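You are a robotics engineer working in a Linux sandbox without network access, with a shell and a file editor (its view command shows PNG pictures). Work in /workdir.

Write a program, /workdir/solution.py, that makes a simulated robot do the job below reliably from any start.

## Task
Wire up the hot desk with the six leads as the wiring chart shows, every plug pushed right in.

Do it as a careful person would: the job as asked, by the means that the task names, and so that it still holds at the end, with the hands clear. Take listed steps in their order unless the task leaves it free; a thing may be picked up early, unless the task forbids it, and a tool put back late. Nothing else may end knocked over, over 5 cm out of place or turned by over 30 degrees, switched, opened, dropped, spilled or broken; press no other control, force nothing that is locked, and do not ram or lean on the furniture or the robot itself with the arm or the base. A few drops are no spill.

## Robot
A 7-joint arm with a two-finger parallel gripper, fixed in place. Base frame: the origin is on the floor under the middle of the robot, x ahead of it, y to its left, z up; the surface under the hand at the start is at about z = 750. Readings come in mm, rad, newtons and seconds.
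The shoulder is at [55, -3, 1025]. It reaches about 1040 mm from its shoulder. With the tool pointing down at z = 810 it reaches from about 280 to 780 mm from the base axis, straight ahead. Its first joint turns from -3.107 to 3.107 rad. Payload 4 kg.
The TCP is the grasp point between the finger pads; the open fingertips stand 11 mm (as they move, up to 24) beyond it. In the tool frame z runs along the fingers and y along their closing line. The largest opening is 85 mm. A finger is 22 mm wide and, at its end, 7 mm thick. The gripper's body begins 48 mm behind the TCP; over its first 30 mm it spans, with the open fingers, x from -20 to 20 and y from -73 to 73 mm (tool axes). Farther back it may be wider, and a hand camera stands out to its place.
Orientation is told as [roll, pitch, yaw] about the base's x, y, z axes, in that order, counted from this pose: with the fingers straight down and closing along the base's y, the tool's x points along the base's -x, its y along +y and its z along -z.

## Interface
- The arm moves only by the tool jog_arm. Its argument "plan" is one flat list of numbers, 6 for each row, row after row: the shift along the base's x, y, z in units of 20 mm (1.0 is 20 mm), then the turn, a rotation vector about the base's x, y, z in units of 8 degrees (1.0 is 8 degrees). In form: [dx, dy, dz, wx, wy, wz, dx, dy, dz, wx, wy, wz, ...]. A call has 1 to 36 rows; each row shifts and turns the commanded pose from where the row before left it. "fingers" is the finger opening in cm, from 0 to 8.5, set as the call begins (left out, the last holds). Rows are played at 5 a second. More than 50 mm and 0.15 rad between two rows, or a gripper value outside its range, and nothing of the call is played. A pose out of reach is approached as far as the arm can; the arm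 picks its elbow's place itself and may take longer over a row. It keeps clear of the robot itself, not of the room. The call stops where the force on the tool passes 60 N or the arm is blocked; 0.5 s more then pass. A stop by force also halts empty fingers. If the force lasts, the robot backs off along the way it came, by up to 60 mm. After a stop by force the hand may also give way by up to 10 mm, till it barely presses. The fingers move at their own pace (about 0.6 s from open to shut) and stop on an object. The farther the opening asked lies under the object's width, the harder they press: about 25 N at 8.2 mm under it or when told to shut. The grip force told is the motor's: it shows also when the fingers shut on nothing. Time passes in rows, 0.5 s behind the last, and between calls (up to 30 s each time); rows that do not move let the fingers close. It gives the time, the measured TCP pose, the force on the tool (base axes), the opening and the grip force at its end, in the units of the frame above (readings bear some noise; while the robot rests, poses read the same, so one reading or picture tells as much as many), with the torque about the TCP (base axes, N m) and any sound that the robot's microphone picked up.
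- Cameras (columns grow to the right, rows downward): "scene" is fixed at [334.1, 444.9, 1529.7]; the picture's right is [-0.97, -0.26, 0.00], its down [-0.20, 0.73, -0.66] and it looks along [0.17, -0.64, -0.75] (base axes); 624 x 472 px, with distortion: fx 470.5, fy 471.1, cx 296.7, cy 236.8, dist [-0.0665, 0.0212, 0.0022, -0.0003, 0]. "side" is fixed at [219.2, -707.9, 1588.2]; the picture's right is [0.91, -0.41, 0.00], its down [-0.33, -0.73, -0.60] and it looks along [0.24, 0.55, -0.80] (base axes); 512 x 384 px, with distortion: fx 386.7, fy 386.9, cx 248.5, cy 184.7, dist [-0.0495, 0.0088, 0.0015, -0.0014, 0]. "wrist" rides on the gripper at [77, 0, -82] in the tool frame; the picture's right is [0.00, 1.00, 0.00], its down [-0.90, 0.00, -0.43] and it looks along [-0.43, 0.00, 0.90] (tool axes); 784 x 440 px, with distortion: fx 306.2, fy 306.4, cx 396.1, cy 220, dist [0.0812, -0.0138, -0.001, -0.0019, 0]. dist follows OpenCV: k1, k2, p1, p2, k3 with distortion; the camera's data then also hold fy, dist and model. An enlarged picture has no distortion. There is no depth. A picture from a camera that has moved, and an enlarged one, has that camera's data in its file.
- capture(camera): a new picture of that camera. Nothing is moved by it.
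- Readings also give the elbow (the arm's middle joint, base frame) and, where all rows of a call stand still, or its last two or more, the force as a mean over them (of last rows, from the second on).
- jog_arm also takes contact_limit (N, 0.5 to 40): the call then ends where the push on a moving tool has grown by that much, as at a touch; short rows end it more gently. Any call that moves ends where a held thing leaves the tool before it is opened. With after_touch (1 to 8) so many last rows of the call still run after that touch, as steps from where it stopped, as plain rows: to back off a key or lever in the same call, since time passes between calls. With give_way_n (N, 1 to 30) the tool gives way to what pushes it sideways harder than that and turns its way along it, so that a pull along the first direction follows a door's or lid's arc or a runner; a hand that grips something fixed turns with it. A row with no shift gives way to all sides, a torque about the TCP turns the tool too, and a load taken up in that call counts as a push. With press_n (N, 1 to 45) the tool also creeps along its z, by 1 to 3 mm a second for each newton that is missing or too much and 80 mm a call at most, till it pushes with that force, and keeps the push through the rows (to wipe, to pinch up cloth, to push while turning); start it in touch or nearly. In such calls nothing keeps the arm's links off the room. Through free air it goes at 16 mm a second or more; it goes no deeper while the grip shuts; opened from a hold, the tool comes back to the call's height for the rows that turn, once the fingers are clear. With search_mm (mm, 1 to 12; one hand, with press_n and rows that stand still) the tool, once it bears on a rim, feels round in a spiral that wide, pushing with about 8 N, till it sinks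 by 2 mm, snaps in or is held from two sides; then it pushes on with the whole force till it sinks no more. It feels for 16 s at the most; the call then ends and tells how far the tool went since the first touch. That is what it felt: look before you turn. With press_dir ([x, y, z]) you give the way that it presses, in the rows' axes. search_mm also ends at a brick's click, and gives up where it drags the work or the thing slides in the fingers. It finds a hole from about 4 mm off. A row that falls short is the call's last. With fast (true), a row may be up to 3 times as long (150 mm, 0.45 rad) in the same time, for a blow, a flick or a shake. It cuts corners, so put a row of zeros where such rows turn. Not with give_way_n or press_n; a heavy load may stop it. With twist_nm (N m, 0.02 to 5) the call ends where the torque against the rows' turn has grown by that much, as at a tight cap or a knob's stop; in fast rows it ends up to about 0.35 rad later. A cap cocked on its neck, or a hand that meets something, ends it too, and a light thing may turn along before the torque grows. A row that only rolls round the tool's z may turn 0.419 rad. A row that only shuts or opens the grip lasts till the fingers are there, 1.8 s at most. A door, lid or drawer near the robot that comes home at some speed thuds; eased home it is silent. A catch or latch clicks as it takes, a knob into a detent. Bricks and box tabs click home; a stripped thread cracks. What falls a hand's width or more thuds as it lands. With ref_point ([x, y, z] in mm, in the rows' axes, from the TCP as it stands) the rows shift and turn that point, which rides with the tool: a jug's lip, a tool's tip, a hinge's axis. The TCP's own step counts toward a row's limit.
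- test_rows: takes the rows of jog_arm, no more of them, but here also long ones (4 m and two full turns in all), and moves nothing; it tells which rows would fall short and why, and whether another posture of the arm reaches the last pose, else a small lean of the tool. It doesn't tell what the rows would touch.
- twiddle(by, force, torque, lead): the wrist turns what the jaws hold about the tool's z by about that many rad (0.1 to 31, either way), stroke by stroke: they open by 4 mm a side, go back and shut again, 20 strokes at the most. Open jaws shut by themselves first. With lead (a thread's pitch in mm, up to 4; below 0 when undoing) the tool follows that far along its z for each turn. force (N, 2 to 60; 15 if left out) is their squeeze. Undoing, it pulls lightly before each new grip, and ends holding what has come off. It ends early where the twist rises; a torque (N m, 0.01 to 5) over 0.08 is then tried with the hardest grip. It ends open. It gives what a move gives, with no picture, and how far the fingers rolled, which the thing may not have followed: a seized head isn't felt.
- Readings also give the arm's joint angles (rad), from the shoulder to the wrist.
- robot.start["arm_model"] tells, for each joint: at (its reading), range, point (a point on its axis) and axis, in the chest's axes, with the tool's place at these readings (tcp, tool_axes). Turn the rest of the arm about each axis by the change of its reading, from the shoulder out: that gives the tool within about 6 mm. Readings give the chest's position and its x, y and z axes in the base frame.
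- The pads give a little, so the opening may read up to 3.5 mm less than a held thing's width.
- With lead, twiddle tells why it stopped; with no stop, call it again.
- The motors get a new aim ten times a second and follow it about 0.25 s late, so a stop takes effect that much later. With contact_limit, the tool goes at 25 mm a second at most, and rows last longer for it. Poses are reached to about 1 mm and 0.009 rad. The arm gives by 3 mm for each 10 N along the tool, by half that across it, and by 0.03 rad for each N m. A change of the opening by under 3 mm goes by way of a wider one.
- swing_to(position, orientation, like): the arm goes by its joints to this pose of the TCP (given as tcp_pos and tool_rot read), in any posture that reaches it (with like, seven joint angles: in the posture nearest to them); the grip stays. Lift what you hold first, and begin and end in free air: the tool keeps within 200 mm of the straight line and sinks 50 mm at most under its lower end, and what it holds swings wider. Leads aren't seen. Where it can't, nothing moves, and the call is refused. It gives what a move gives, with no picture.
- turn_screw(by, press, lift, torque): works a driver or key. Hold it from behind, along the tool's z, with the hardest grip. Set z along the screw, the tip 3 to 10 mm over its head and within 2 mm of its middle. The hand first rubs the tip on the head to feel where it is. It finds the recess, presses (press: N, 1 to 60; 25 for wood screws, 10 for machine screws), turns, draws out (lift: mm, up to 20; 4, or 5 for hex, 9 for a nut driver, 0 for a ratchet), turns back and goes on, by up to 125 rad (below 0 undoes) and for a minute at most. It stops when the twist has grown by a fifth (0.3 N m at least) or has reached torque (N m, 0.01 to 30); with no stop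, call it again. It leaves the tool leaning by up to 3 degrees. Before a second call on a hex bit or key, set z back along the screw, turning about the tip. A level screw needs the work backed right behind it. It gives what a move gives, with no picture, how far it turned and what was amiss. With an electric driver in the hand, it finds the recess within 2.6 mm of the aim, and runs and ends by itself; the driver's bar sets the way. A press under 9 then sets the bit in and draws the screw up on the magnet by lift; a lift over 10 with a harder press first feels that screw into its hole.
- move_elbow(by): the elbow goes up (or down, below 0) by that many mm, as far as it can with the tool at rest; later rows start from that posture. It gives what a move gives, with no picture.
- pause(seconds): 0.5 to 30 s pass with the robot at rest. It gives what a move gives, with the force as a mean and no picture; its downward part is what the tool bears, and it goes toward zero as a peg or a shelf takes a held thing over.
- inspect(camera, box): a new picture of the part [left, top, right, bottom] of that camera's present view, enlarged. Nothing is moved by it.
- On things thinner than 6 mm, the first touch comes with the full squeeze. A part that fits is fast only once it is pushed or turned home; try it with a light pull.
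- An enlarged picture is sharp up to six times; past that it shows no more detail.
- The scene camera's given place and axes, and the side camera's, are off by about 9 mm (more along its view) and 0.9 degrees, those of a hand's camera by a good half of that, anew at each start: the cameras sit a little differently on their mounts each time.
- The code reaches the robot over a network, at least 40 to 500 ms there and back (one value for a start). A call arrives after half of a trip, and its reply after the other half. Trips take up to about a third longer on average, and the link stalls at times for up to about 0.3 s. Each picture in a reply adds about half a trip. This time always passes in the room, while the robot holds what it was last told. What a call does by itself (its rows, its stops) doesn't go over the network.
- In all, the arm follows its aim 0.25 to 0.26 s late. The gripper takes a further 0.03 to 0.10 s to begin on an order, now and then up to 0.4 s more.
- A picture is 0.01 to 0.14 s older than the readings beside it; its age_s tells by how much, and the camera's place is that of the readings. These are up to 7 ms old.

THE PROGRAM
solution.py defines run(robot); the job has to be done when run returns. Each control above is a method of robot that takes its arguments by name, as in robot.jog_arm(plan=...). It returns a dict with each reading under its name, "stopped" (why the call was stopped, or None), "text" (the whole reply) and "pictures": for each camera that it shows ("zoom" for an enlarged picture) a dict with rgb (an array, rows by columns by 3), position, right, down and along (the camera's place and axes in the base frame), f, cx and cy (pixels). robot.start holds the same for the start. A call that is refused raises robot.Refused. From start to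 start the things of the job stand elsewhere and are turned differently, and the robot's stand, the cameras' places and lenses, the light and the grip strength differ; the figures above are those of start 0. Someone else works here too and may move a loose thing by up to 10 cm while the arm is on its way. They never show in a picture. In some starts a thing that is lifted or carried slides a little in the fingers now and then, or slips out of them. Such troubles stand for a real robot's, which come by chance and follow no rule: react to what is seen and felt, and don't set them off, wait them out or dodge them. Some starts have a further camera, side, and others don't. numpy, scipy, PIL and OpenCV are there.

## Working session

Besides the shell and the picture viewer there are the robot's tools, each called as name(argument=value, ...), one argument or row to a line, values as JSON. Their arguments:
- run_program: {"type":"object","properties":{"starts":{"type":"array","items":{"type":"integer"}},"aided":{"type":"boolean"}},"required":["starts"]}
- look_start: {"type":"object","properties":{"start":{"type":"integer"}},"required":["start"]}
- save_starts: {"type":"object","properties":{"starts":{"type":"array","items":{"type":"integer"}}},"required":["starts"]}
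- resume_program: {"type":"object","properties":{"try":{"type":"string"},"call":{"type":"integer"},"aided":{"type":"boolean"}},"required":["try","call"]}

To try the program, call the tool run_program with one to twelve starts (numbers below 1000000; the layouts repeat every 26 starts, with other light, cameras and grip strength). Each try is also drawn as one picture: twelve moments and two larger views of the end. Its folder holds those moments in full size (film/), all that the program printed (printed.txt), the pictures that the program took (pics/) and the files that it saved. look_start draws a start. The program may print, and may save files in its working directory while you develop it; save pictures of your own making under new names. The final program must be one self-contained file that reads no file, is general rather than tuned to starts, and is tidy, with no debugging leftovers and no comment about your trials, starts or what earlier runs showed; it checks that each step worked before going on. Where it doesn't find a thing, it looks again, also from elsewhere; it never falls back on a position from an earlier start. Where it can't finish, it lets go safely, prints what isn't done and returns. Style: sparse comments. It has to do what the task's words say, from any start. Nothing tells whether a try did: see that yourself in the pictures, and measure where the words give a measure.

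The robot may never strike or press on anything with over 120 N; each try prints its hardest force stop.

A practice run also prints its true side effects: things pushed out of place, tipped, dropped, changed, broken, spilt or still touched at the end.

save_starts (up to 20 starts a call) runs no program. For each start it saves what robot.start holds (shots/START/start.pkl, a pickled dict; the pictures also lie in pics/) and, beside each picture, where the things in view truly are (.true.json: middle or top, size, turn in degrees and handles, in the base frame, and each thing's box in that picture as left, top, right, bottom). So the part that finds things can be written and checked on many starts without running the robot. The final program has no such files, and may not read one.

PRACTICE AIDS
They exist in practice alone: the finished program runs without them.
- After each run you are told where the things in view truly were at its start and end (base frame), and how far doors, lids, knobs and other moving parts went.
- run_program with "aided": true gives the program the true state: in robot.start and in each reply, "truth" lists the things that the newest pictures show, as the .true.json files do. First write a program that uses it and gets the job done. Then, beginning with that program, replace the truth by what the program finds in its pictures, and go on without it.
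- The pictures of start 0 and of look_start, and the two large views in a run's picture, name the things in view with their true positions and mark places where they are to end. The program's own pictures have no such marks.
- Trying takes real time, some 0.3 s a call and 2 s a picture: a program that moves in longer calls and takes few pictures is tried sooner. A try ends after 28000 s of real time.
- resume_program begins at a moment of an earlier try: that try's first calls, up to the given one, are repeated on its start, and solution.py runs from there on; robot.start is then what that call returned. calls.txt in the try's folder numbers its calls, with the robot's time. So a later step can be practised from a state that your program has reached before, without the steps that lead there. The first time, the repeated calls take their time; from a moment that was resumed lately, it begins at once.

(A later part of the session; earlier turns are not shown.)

```bash
cd /workdir; sed -n 900,1420p solution.py
```

```text
                    continue
                aside = None if overhead > 1 else self.way_in(plug, raised, *pose)
                if aside is not None:
                    price += 1.5 + np.linalg.norm(aside) / 15
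                elif overhead > -slack:
                    price += 2 - overhead
                else:
                    continue
                grips.append((spare - price - rank / 10, Grip(*pose, width, opening, aside)))
            if grips and grips[0][0] >= 2:
                break
        return max(grips, key=lambda option: option[0], default=(0, None))[1]

    def blocks(self, plug):
        """The colours that are in the way of the fingers at a plug."""
        pose, opening = grasp_pose(plug, 15), KIND[plug.colour].width + 6
        return {colour for colour, points in self.others(plug).items()
                if min(finger_room(points, *pose, opening), self.nose_room(plug, points)) < 0}

    def order(self):
        """The unfinished leads: begun ones first, the rest so that they hinder each other least."""
        begun = [colour for colour in CHART if len(self.empty(colour)) == 1]
        rest = [colour for colour in CHART if len(self.empty(colour)) == 2]
        blocks = {colour: [self.blocks(plug) for plug in self.plugs[colour]] for colour in rest}
        ways = {colour: sum(loop_of(colour)[0] - plug.centre[1] for plug in self.plugs[colour]) / 2 for colour in rest}
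        cost = {(first, later): sum(hindrance(first, plug) for plug in self.plugs[later])
                + np.clip(abs(ways[first]) / 100 - 1, 0, 1.5) * (later in self.covering[first])
                + 0.8 * sum(later in colours for colours in blocks[first])
                + 2 * (self.all_found(later) and not self.all_found(first))
                for first, later in itertools.permutations(rest, 2)}
        best = min(itertools.permutations(rest), key=lambda order: sum(map(cost.get, itertools.combinations(order, 2))))
        return begun + list(best)

    def pairs(self, colour):
        """Plugs that may go next, each with its socket, so that the lead's ends don't cross."""
        plugs, names = self.plugs[colour], self.empty(colour)
        if len(plugs) < 2:
            return [(plug, min(names, key=lambda name: abs(SOCKETS[name][0] - plug.centre[1]))) for plug in plugs]
        leftward = np.cross(UP, heading(plugs[0].yaw) + heading(plugs[1].yaw) + heading(0) / 2)
        plugs = sorted(plugs, key=lambda plug: -plug.centre @ leftward)
        outward = [side * (SOCKETS[name][0] - plug.centre[1]) for plug, name, side in zip(plugs, names, (1, -1))]
        return [(plugs[k], names[k]) for k in np.argsort(outward)[::-1] if outward[k] >= min(max(outward), -10)]

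    def handles(self, plug, points, slack):
        """Grips with room on a plug and its cord, nearest first: distance from the plug, spot, heading, grip."""
        kind, last = KIND[plug.colour], -99
        spots = [(back, plug.centre - heading(plug.yaw) * back, plug.yaw) for back in (0, 7, 14) if plug.score > SURE]
        spots += [(22 + 5 * k, np.r_[plug.course[k, :2], 0], wrap(plug.course[k - 2:k + 3, 2].mean()))
                  for k in range(3, len(plug.course) - 2) if plug.course[k - 1:k + 2, 3].min() > 0.4]
        # the cord of a plug that is only guessed at may be off the desk, and then its place is less sure
        margins = (8,) if plug.score else (40, 24)
        for back, spot, yaw in spots:
            width = kind.width if back < 20 else 2 * kind.cord
            if back < last + 20:
                continue
            facings = [facing for facing in sorted((yaw, wrap(yaw + 180)), key=abs) if abs(facing) < MOST_YAW]
            for margin, lean, facing in itertools.product(margins, (0, 15, -15, 30, -30, 45), facings):
                grip = Grip(*pinch_pose(spot + heading(facing) * PAD, facing, lean), width, width + margin)
                if finger_room(points, *grip[:2], grip.opening) > 0.5 - slack and self.fits(*grip[:2], grip.opening):
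                    last = back
                    yield back, spot[:2], facing, grip
                    break

    def pull(self, plug, name, slack, tried):
        """A way to drag a plug to where it can be grasped, or None. It avoids the ways that were tried."""
        kind, others = KIND[plug.colour], self.others(plug)
        points = np.vstack(list(others.values()))
        tied = np.vstack([NOTHING] + [others[c] for c in CHART if c != plug.colour and len(self.empty(c)) < 2])
        anything, low = DistanceMap(points), DistanceMap(points[points[:, 2] < RAISED_Z])
        loose, taut = DistanceMap(points[points[:, 2] > DRAG_Z]), DistanceMap(tied[tied[:, 2] > DRAG_Z + 1])
        ties = [socket_place(other)[:2] for other in CHART[plug.colour] if other in self.wired]
        # once a lead's other end is in, the plug springs back from a turn and from part of a shift
        most = np.array([0] if (ties and abs(plug.yaw) < 100) or not plug.score else [0, 30, 60, 100])
        stops = (-1, -3) if ties else (-1,)
        moves = grid(np.arange(-150, 151, 10), np.arange(-150, 151, 10), np.unique(np.clip(-plug.yaw, -most, most)))
        shifts, spins, steps = moves[:, :2], moves[:, 2], np.linspace(0.1, 1, 10)
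        lengths, options = np.linalg.norm(shifts, axis=1), []
        for back, spot, facing, grip in itertools.islice(self.handles(plug, points, slack), 5):
            outcomes = follow_cord(plug, spot, np.interp(back, [20, 110], [0, 1]), shifts, spins, steps)
            spare = np.min([bonus + distances.plug_room(kind, centres[k], yaws[k]) for centres, yaws in outcomes
                            for k in stops for distances, bonus in ((low, 0), (anything, 8))], 0)
            centres, yaws = np.mean([o[0] for o in outcomes], 0), np.mean([o[1][-1] for o in outcomes], 0)
            hands, goals = spot + steps[:, None, None] * shifts, centres[-1]
            strained = np.maximum.accumulate(taut(hands) < min(13, taut(spot[None])[0] - 1)).mean(0) * lengths
            brushed = (0.2 * np.clip((14 - loose(hands)) / 10, 0, 1)
                       + 0.25 * np.clip(1 - (low(centres) - 2) / (kind.width / 2), 0, 1)).mean(0) * lengths
            merit = (np.minimum(spare, 14 + 6 * len(tried)) - brushed - strained - 0.03 * lengths - 0.06 * back
                     - 0.06 * np.abs(yaws) - 0.02 * np.abs(spins) - 0.01 * np.abs(goals[:, 1] - SOCKETS[name][0])
                     - 0.3 * np.clip(goals[:, 0] + 65, 0, None) - 0.3 * np.clip(-215 - goals[:, 0], 0, None))
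            for tie in ties:
                spans = np.linalg.norm(goals - tie, axis=1), np.linalg.norm(hands[-1] - tie, axis=1) + back - 70
                merit -= np.clip(np.max(spans, 0) - LEAD_SPAN, 0, None)
            for earlier in tried:
                merit -= (10 * np.clip(1 - np.linalg.norm(goals - earlier.goal, axis=1) / 40, 0, 1)
                          + 5 * (np.linalg.norm(grip.place - earlier.grip.place) < 10))
            allowed = ((lengths > 15) & (np.abs(facing + spins) < MOST_YAW) & (hands[-1, :, 0] > DESK_FRONT + 25)
                       & (strained <= slack) & (merit > -4 - 3 * slack))
            best = [k for k in np.argsort(-merit) if allowed[k]][:150]
            options += [(merit[k], grip, spot, moves[k], goals[k], yaws[k]) for k in best]
        for _, grip, spot, move, goal, yaw in sorted(options, key=lambda option: -option[0]):
            pivot, spin = np.r_[spot, 0], turn(move[2])
            place, axes = pivot + np.r_[move[:2], 0] + spin @ (grip.place - pivot), spin @ grip.axes
            moved = plug._replace(centre=np.r_[goal, plug.centre[2]], yaw=yaw)
            needs_more = abs(yaw) >= MOST_YAW or not plug.score
            if self.fits(place, axes, grip.opening) and (needs_more or any(self.poses(moved, name))):
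                return Pull(grip, place, axes, goal)
        return None

    def resting_places(self, plug, name):
        """Spots before a socket where a held plug can be laid down, the freest first."""
        points = np.vstack([points for colour, points in self.cords.items() if colour != plug.colour]
                           + [part for plugs in self.plugs.values() for other in plugs if other is not plug
                              for part in plug_parts(other)])
        spots = grid(np.arange(-170, -74, 8), SOCKETS[name][0] + np.arange(-64, 65, 8), [KIND[plug.colour].height / 2])
        spare = DistanceMap(points).plug_room(KIND[plug.colour], spots[:, :2], np.zeros(len(spots)))
        return spots[np.argsort(0.04 * np.linalg.norm(spots - seat(name), axis=1) - np.minimum(spare, 16))]


def follow_cord(plug, spot, slackness, shifts, spins, steps):
    """Two guesses at a plug's centres and yaws as a spot on its cord is moved: stiffly, and trailing."""
    arm = complex(*(plug.centre[:2] - spot)) + 1e-6
    hands = complex(*spot) + steps[:, None] * (shifts @ [1, 1j])
    stiff, trailing, last = np.radians(steps[:, None] * spins), [], np.full(len(shifts), complex(*plug.centre[:2]))
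    for at in hands:
        trailing.append(np.angle((last - at) / arm))
        last = at + arm * np.exp(1j * trailing[-1])
    guesses = []
    for angles in (stiff, stiff + slackness * (np.array(trailing) - stiff)):
        centres = hands + arm * np.exp(1j * angles)
        guesses.append((np.stack([centres.real, centres.imag], -1), plug.yaw + np.degrees(angles)))
    return guesses


# ---------------------------------------------------------------- the job

SOCKET_VIEWS = ((-110, -260, 90, -25, 25), (-110, -150, 85, 25, 25), (-90, 0, 95, 0, 0),
                (-110, 130, 85, -30, 20), (-100, 230, 90, 30, 5), (-110, 380, 85, -10, 22))
# x, z and the ys of the tool for a survey; the later ones serve for another look
SURVEYS = ((-160, 240, (350, 150, -50, -250)), (-215, 270, (430, 240, 50, -140, -330)),
           (-130, 200, (400, 240, 80, -80, -240, -360)))
# where else to try, sideways and up, when a plug's tip meets the socket's rim
NUDGES = ((0, 0), (0, 2.5), (0, -2.5), (-2, 1), (2, 1), (0, 5))
# how much the fingers may brush other cords, from the best way to the last resort
SLACKS = (0, 3, 8, 20)
MOST_STEPS, MOST_PRESSES = 80, 4


class Job:
    """Looks, takes one step and looks again, until every plug has snapped into its socket."""

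    def __init__(self, robot):
        self.robot, self.arm = robot, Arm(robot)
        self.wired, self.unchecked, self.held_at = set(), set(SOCKETS), {}
        self.snaps = self.high_landings = 0
        self.setbacks = {colour: 0 for colour in CHART}
        self.pulled = {colour: [] for colour in CHART}
        self.last_seen = {colour: [] for colour in CHART}

    def take_posture(self):
        """Swings to the posture of the arm that serves the whole rail."""
        arm = self.arm
        shoulder = arm.frame.from_base(arm.shoulder)
        for distance in (470, 510, 440):
            place = np.array([-170, shoulder[1] - np.sqrt(max(distance ** 2 - (shoulder[0] + 170) ** 2, 1e4)), 230])
            x, y, _ = arm.frame.to_base(place) - arm.shoulder
            bearing = np.arctan2(y, x)
            like = [bearing + 0.3, 0.45, 0.45, 1.6, 2.7, -1.15, 0.4 - bearing + np.radians(arm.frame.yaw)]
            try:
                arm.swing(place, hand(0, 0), [float(angle) for angle in like])
            except self.robot.Refused:
                arm.move(place, hand(0, 0))
                continue
            if arm.in_posture():
                return

    def travel(self, place, axes, **options):
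        """A move through free air. An arm that has slid into another posture is first raised and swung back."""
        arm = self.arm
        for attempt in range(3):
            if attempt == 2 or (attempt and arm.reading["stopped"]) or not arm.in_posture():
                x, y, _ = arm.pose()[0]
                arm.move([min(x, -150), y, 250])
                self.take_posture()
            if arm.correct(place, axes, **options):
                return True
        return False

    def locate_rail(self):
        """Finds the rail roughly with a fixed camera, then exactly by its sockets."""
        arm, fixed = self.arm, [name for name in ("scene", "side") if name in self.robot.start["pictures"]]
        pictures = [self.robot.start["pictures"]["scene"]]
        for attempt in range(3):
            arm.frame = find_rail([View(picture, Frame()) for picture in pictures])
            self.take_posture()
            pictures = []
            for x, y, z, yaw, lean in SOCKET_VIEWS:
                place = np.array([x - 12 * attempt, y + 20 * attempt, z], float)
                while place[1] < 0 and not arm.reaches(place, hand(yaw, lean)):
                    place[1] += 10
                self.travel(place, hand(yaw, lean), rest=3)
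                pictures.append(arm.picture())
            frame, mount, agreeing = calibrate(pictures, arm.frame)
            if agreeing >= 12:
                arm.frame, arm.mount = frame, mount
                return True
            self.travel([-190, 420 - 200 * attempt, 300], hand(0, 0))
            pictures = [arm.picture(name) for name in fixed]
        return False

    def view_from(self, x, y, z):
        """A view down on the desk; the wrist leans toward the shoulder where the arm is too short."""
        arm = self.arm
        shoulder = arm.frame.from_base(arm.shoulder)
        place, side = np.array([max(x, shoulder[0] + 295), y, z], float), np.sign(y - shoulder[1])
        for inward, roll in itertools.product(range(0, 300, 20), range(0, 31, 5)):
            pose = place - [0, side * inward, 0], turn(roll=side * roll) @ FINGERS_DOWN
            if arm.stretch(*pose) < 700:
                break
        self.travel(*pose, rest=1, fingers=85)
        return arm.look()

    def survey(self, kind):
        """Looks over the desk, and notes which plugs have come out again."""
        x, z, ys = SURVEYS[kind]
        views = [self.view_from(x, y, z) for y in (ys if self.arm.pose()[0][1] > 50 else ys[::-1])]
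        desk = Desk(Survey(views), self.arm, self.wired, set(self.held_at), self.last_seen)
        self.wired, self.last_seen = desk.wired, dict(desk.plugs)
        return desk

    def take(self, grip):
        """Brings the fingers down and closes them; False if they didn't get down or hold nothing."""
        arm, along, on_cord = self.arm, grip.axes[:, 2], grip.width < 6
        over = grip.place - along * 13 / -along[2]
        aside, opening = (0, grip.opening) if grip.aside is None else (grip.aside, 2)
        if not self.travel(grip.place + aside - along * HOVER, grip.axes, fingers=opening):
            return False
        free = arm.follow([(over + aside, grip.axes), (over, grip.axes)], step=5, wait=1, rest=1, contact_limit=4)
        if not free and np.linalg.norm(arm.pose()[0] - over) > 4:
            return False
        arm.correct(grip.place - UP * 0.8 * on_cord, grip.axes, step=3, wait=3 * (opening < grip.opening), rest=1,
                    fingers=grip.opening, contact_limit=4)
        # a finger that keeps landing on a cord may stay on it
        if arm.pose()[0][2] - grip.place[2] > (5 if on_cord or self.high_landings > 1 else 3):
            self.high_landings += 1
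            return False
        self.high_landings = 0
        arm.grip(0)
        return arm.reading["opening"] > 1.2

    def holds(self, width):
        return abs(self.arm.reading["opening"] - width) < 1.2

    def let_go(self, opening):
        """Opens the fingers and draws them straight out, then up and away from the rail."""
        arm = self.arm
        place, axes = arm.aimed()
        out = place - axes[:, 2] * max(30, 85 - place[2])
        away = np.array([min(out[0], LANE), out[1], max(out[2], 130)])
        if not arm.follow([(out, axes), (away, axes)], step=20, wait=3, fingers=opening):
            arm.move(away, axes, step=20)

    def drag(self, pull, limit):
        """Drags a plug into the open, by its body or its cord, with no more force than the limit."""
        arm = self.arm
        if self.take(pull.grip):
            lifted = arm.aimed()[0] + UP * DRAG_Z, arm.aimed()[1]
            arm.follow([lifted, (pull.place + UP * DRAG_Z, pull.axes)], step=4, rest=1, contact_limit=limit)
        self.let_go(pull.grip.opening)

    def push(self, way, limit):
        """Pushes toward the rail; whether something snapped home."""
        self.arm.sounds = ""
        self.arm.shift([way, 0, 0], step=1.5, rest=1, contact_limit=limit)
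        return "snap" in self.arm.sounds

    def enter(self, hold, name):
        """Pushes a held plug into its socket from just before it; whether its tip went in."""
        arm, tip, width = self.arm, SOCKETS[name][1].tip, SOCKETS[name][1].width
        for left, up in NUDGES:
            before = hold.tool_pose(seat(name) + [-tip - 5, left, up])
            if left or up:
                arm.correct(*before, step=8, rest=1)
            arm.settle(*before)
            if not self.holds(width):
                break
            snapped = self.push(tip + 13, 15)
            if snapped or hold.plug_centre(*arm.pose())[0] > seat(name)[0] - tip + 5.5:
                return True
            arm.correct(*before, step=6)
        return False

    def rock(self, name):
        """Lifts the sagging end of a held plug by steps, under a steady push; whether it snapped home."""
        arm, tilt = self.arm, 0
        for angle in (0, -4, -8, -12, -16, -20, -6, 4):
            place, axes = tilted(*arm.pose(), socket_place(name) + [3, 0, 0], angle - tilt)
            if arm.reaches(place, axes) and clears_fixtures(place - [3, 0, 0], axes, SOCKETS[name][1].width):
                arm.sounds, tilt = "", angle
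                arm.correct(place, axes, step=4, wait=2, rest=1, press_n=19, press_dir=arm.frame.axes[:, 0].tolist())
                arm.aim = arm.base_pose()
                if "snap" in arm.sounds or arm.reading["opening"] < 2:
                    break
        return "snap" in arm.sounds

    def learn_offset(self, hold, name):
        """Uses a seated plug to correct where the rail is thought to be."""
        self.snaps += 1
        off = hold.plug_centre(*self.arm.pose())[1] - SOCKETS[name][0]
        self.arm.slide_frame(np.clip(off, -2, 2) / min(self.snaps + 0.3, 3))

    def take_in_socket(self, name, out=0, sags=()):
        """Takes a plug in its socket as it was held on the way in, but deeper; whether the fingers hold it.

        The plug may stand out by some way, and sag by about the first of the angles that the hand has room for."""
        arm, (place, axes), width = self.arm, self.held_at[name], SOCKETS[name][1].width
        place, axes = arm.frame.from_base(place) - [3 + out, 0, 0], arm.frame.axes.T @ axes
        deeper = [tilted(place - UP * (3 + out / 4), axes, socket_place(name), sag) for sag in (*sags, 0)]
        place, axes = next(((at, turned) for at, turned in deeper if arm.reaches(at, turned)
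                            and clears_fixtures(at + [4, 0, 0], turned, width + 13)), (place, axes))
        if not (self.travel(place - axes[:, 2] * 36, axes, fingers=width + 13)
                and arm.move(place, step=5, wait=2, rest=1, contact_limit=6)):
            return False
        arm.correct(place, axes, rest=3, fingers=0)
        if arm.reading["opening"] < 2:
            self.wired.discard(name)
            del self.held_at[name]
        return self.holds(width)

    def press_again(self, name):
        """Presses a plug that went in once more; whether it is there and moves no farther."""
        arm, home = self.arm, False
        if self.take_in_socket(name):
            start = arm.pose()[0]
            snapped = self.push(10, 14)
            home = snapped or arm.pose()[0][0] - start[0] < 2.5
        self.let_go(SOCKETS[name][1].width + 9)
        return home

    def lay_down(self, desk, plug, hold, name):
        """Sets a plug that is held before its socket on a free spot, for a fresh grip."""
        arm = self.arm
        for spot in desk.resting_places(plug, name):
            path = [hold.tool_pose(np.r_[spot[:2], z]) for z in (CARRY_Z, spot[2] + 18, spot[2] + 1)]
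            if arm.can_follow(path):
                arm.shift([-8, 0, CARRY_Z - hold.plug_centre(*arm.aimed())[2]])
                arm.follow(path[:2], step=16)
                arm.move(*path[2], step=4, contact_limit=5)
                return

    def draw_out(self, name, out=0):
        """Draws a held plug, which stands out by some way, from its socket; gives the plug and how it is held."""
        plug = Plug(COLOUR[name], seat(name) - [out, 0, 0], 0.0)
        hold = Hold(plug, *self.arm.pose())
        self.wired.discard(name)
        self.arm.shift([-SOCKETS[name][1].tip - 8, 0, 0], step=3, rest=1)
        return plug, hold

    def refit(self, desk, name):
        """Works home a plug that is stuck short of it, or else draws it out and lays it down."""
        arm, kind = self.arm, SOCKETS[name][1]
        taken = self.take_in_socket(name, kind.tip - 6, (12, 6))
        if taken and self.rock(name):
            self.wired.add(name)
        elif 2 < arm.reading["opening"] < kind.width + 2:
            self.lay_down(desk, *self.draw_out(name, 3), name)
        elif self.setbacks[COLOUR[name]] > 4:
            self.held_at.pop(name, None)
        self.let_go(kind.width + 9)

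    def bring_home(self, desk, plug, hold, name, path):
        """Carries a held plug along a path to its socket, pushes it home and lets go."""
        arm, width = self.arm, SOCKETS[name][1].width
        place, axes = hold.tool_pose(seat(name))
        self.held_at[name] = arm.frame.to_base(place), arm.frame.axes @ axes
        entered = arm.follow(path, step=20, rest=1) and self.enter(hold, name)
        if entered and "snap" not in arm.sounds:
            # a plug that is wedged askew lines itself up in a loose grip
            arm.correct(*arm.pose(), rest=2, fingers=width - 0.5)
            arm.grip(0)
            self.push(13, 18)
        if entered and "snap" in arm.sounds:
            self.wired.add(name)
            self.held_at[name] = arm.base_pose()
            self.learn_offset(hold, name)
        elif not entered and arm.reading["opening"] > 2:
            self.lay_down(desk, plug, hold, name)
        self.let_go(width + 9)
        if entered and name not in self.wired:
            self.refit(desk, name)

    def plug_in(self, desk, plug, grip, name):
        """Takes a plug from the desk to its socket."""
        if self.take(grip) and self.holds(grip.width):
            hold = Hold(plug, *self.arm.pose())
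            self.bring_home(desk, plug, hold, name, carry_path(plug, hold, name, grip.aside))
        else:
            self.let_go(grip.opening)

    def draw_free(self, desk, name, side, limit):
        """Unplugs a lead, pulls it to a side to free its other end, and plugs it in again."""
        arm = self.arm
        if not self.take_in_socket(name):
            self.let_go(SOCKETS[name][1].width + 9)
            return
        plug, hold = self.draw_out(name)
        back = approach(hold, name)
        for way in range(170, 0, -40):
            far = back[0][0] + [-30, side * way, 0], back[0][1]
            if arm.can_follow([back[0], far]):
                arm.follow(back[1::-1], step=10)
                arm.follow([far], step=4, rest=1, contact_limit=limit)
                break
        self.bring_home(desk, plug, hold, name, back)

    def try_freeing(self, desk, colour):
        """Frees a lead that is drawn taut to a hidden plug."""
        for plug, name in itertools.product(desk.plugs[colour], self.wired.intersection(CHART[colour])):
            away = plug.centre - seat(name)
            if not plug.score and np.linalg.norm(away) > LEAD_SPAN - 15 and self.setbacks[colour] < 4:
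                self.setbacks[colour] += 1
                self.draw_free(desk, name, -np.sign(away[1]), 4 + 2 * self.setbacks[colour])
                return True
        return False

    def try_plugging(self, desk, colour, slack):
        for plug, name in desk.pairs(colour):
            grip = desk.grasp(plug, name, slack + 2 * max(len(self.pulled[colour]) - 1, 0))
            if grip:
                self.plug_in(desk, plug, grip, name)
                if name in self.wired:
                    self.setbacks[colour], self.pulled[colour] = 0, []
                    self.last_seen[colour] = [other for other in desk.plugs[colour] if other is not plug]
                else:
                    self.setbacks[colour] += 1
                return True
        return False

    def try_dragging(self, desk, colour, slack):
        for plug, name in desk.pairs(colour):
            pull = desk.pull(plug, name, slack, self.pulled[colour])
            if pull:
                self.pulled[colour].append(pull)
                self.drag(pull, 2.5 + np.clip(len(self.pulled[colour]) - 3, 0, 3) + 2 * (not plug.score))
                return True
        return False

    def work_on(self, desk, colour, slack):
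        """Does the next thing for a lead, with a drag after every two failed tries; False if there is no way."""
        ways = [self.try_plugging, self.try_dragging]
        if self.setbacks[colour] >= 2 * (len(self.pulled[colour]) + 1):
            ways = [self.try_dragging] + [self.try_plugging] * (slack == SLACKS[-1])
        return self.try_freeing(desk, colour) or any(way(desk, colour, slack) for way in ways)

    def advance(self, desk, order):
        """Does the next thing, for an early lead of the order if that takes little brushing; False if it can't."""
        order = sorted(order, key=lambda colour: (self.setbacks[colour] + len(self.pulled[colour])) // 4)
        ways = sorted((tier + 1.2 * (rank > 0), rank, colour, slack)
                      for tier, slack in enumerate(SLACKS) for rank, colour in enumerate(order))
        return any(self.work_on(desk, colour, slack) for _, _, colour, slack in ways)

    def press_all(self):
        names = [name for name in SOCKETS if name in self.unchecked][::1 if self.arm.pose()[0][1] > 50 else -1]
        self.unchecked = {name for name in names if not self.press_again(name)}

    def wire(self):
        """Plugs in all the leads, presses each plug once more and looks them over."""
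        looks = presses = 0
        for _ in range(MOST_STEPS):
            desk = self.survey(looks % len(SURVEYS))
            if desk.lodged:
                self.setbacks[COLOUR[desk.lodged[0]]] += 1
                self.refit(desk, desk.lodged[0])
                continue
            order = desk.order()
            if not order:
                if not self.unchecked or presses == MOST_PRESSES:
                    return
                self.press_all()
                presses += 1
            elif (desk.all_found(order[0]) or looks >= len(SURVEYS) - 1) and self.advance(desk, order):
                looks, self.unchecked = 0, set(SOCKETS)
            elif looks < 2 * len(SURVEYS):
                looks += 1
            else:
                return

    def set_down(self):
        """Lowers whatever the fingers are shut on until it touches, and lets it go."""
        arm = self.arm
        if arm.reading["grasp_force"] > 5:
            arm.aim = arm.base_pose()
            arm.shift(-UP * CARRY_Z, step=4, contact_limit=4)
            self.let_go(arm.reading["opening"] + 9)

    def report(self):
        for name in SOCKETS:
            if name not in self.wired:
                print(f"Not done: the {COLOUR[name]} lead isn't in {name}.")
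            elif name in self.unchecked:
                print(f"Not checked: the {COLOUR[name]} plug in {name} may not be right in.")
        if len(self.wired) == len(SOCKETS) and not self.unchecked:
            print("All twelve plugs are in and were pressed home.")


def run(robot):
    job = Job(robot)
    try:
        if job.locate_rail():
            job.wire()
        else:
            print("The rail with the sockets wasn't found.")
    except robot.Refused as refusal:
        print("A move was refused:", refusal)
        job.set_down()
    job.report()
```

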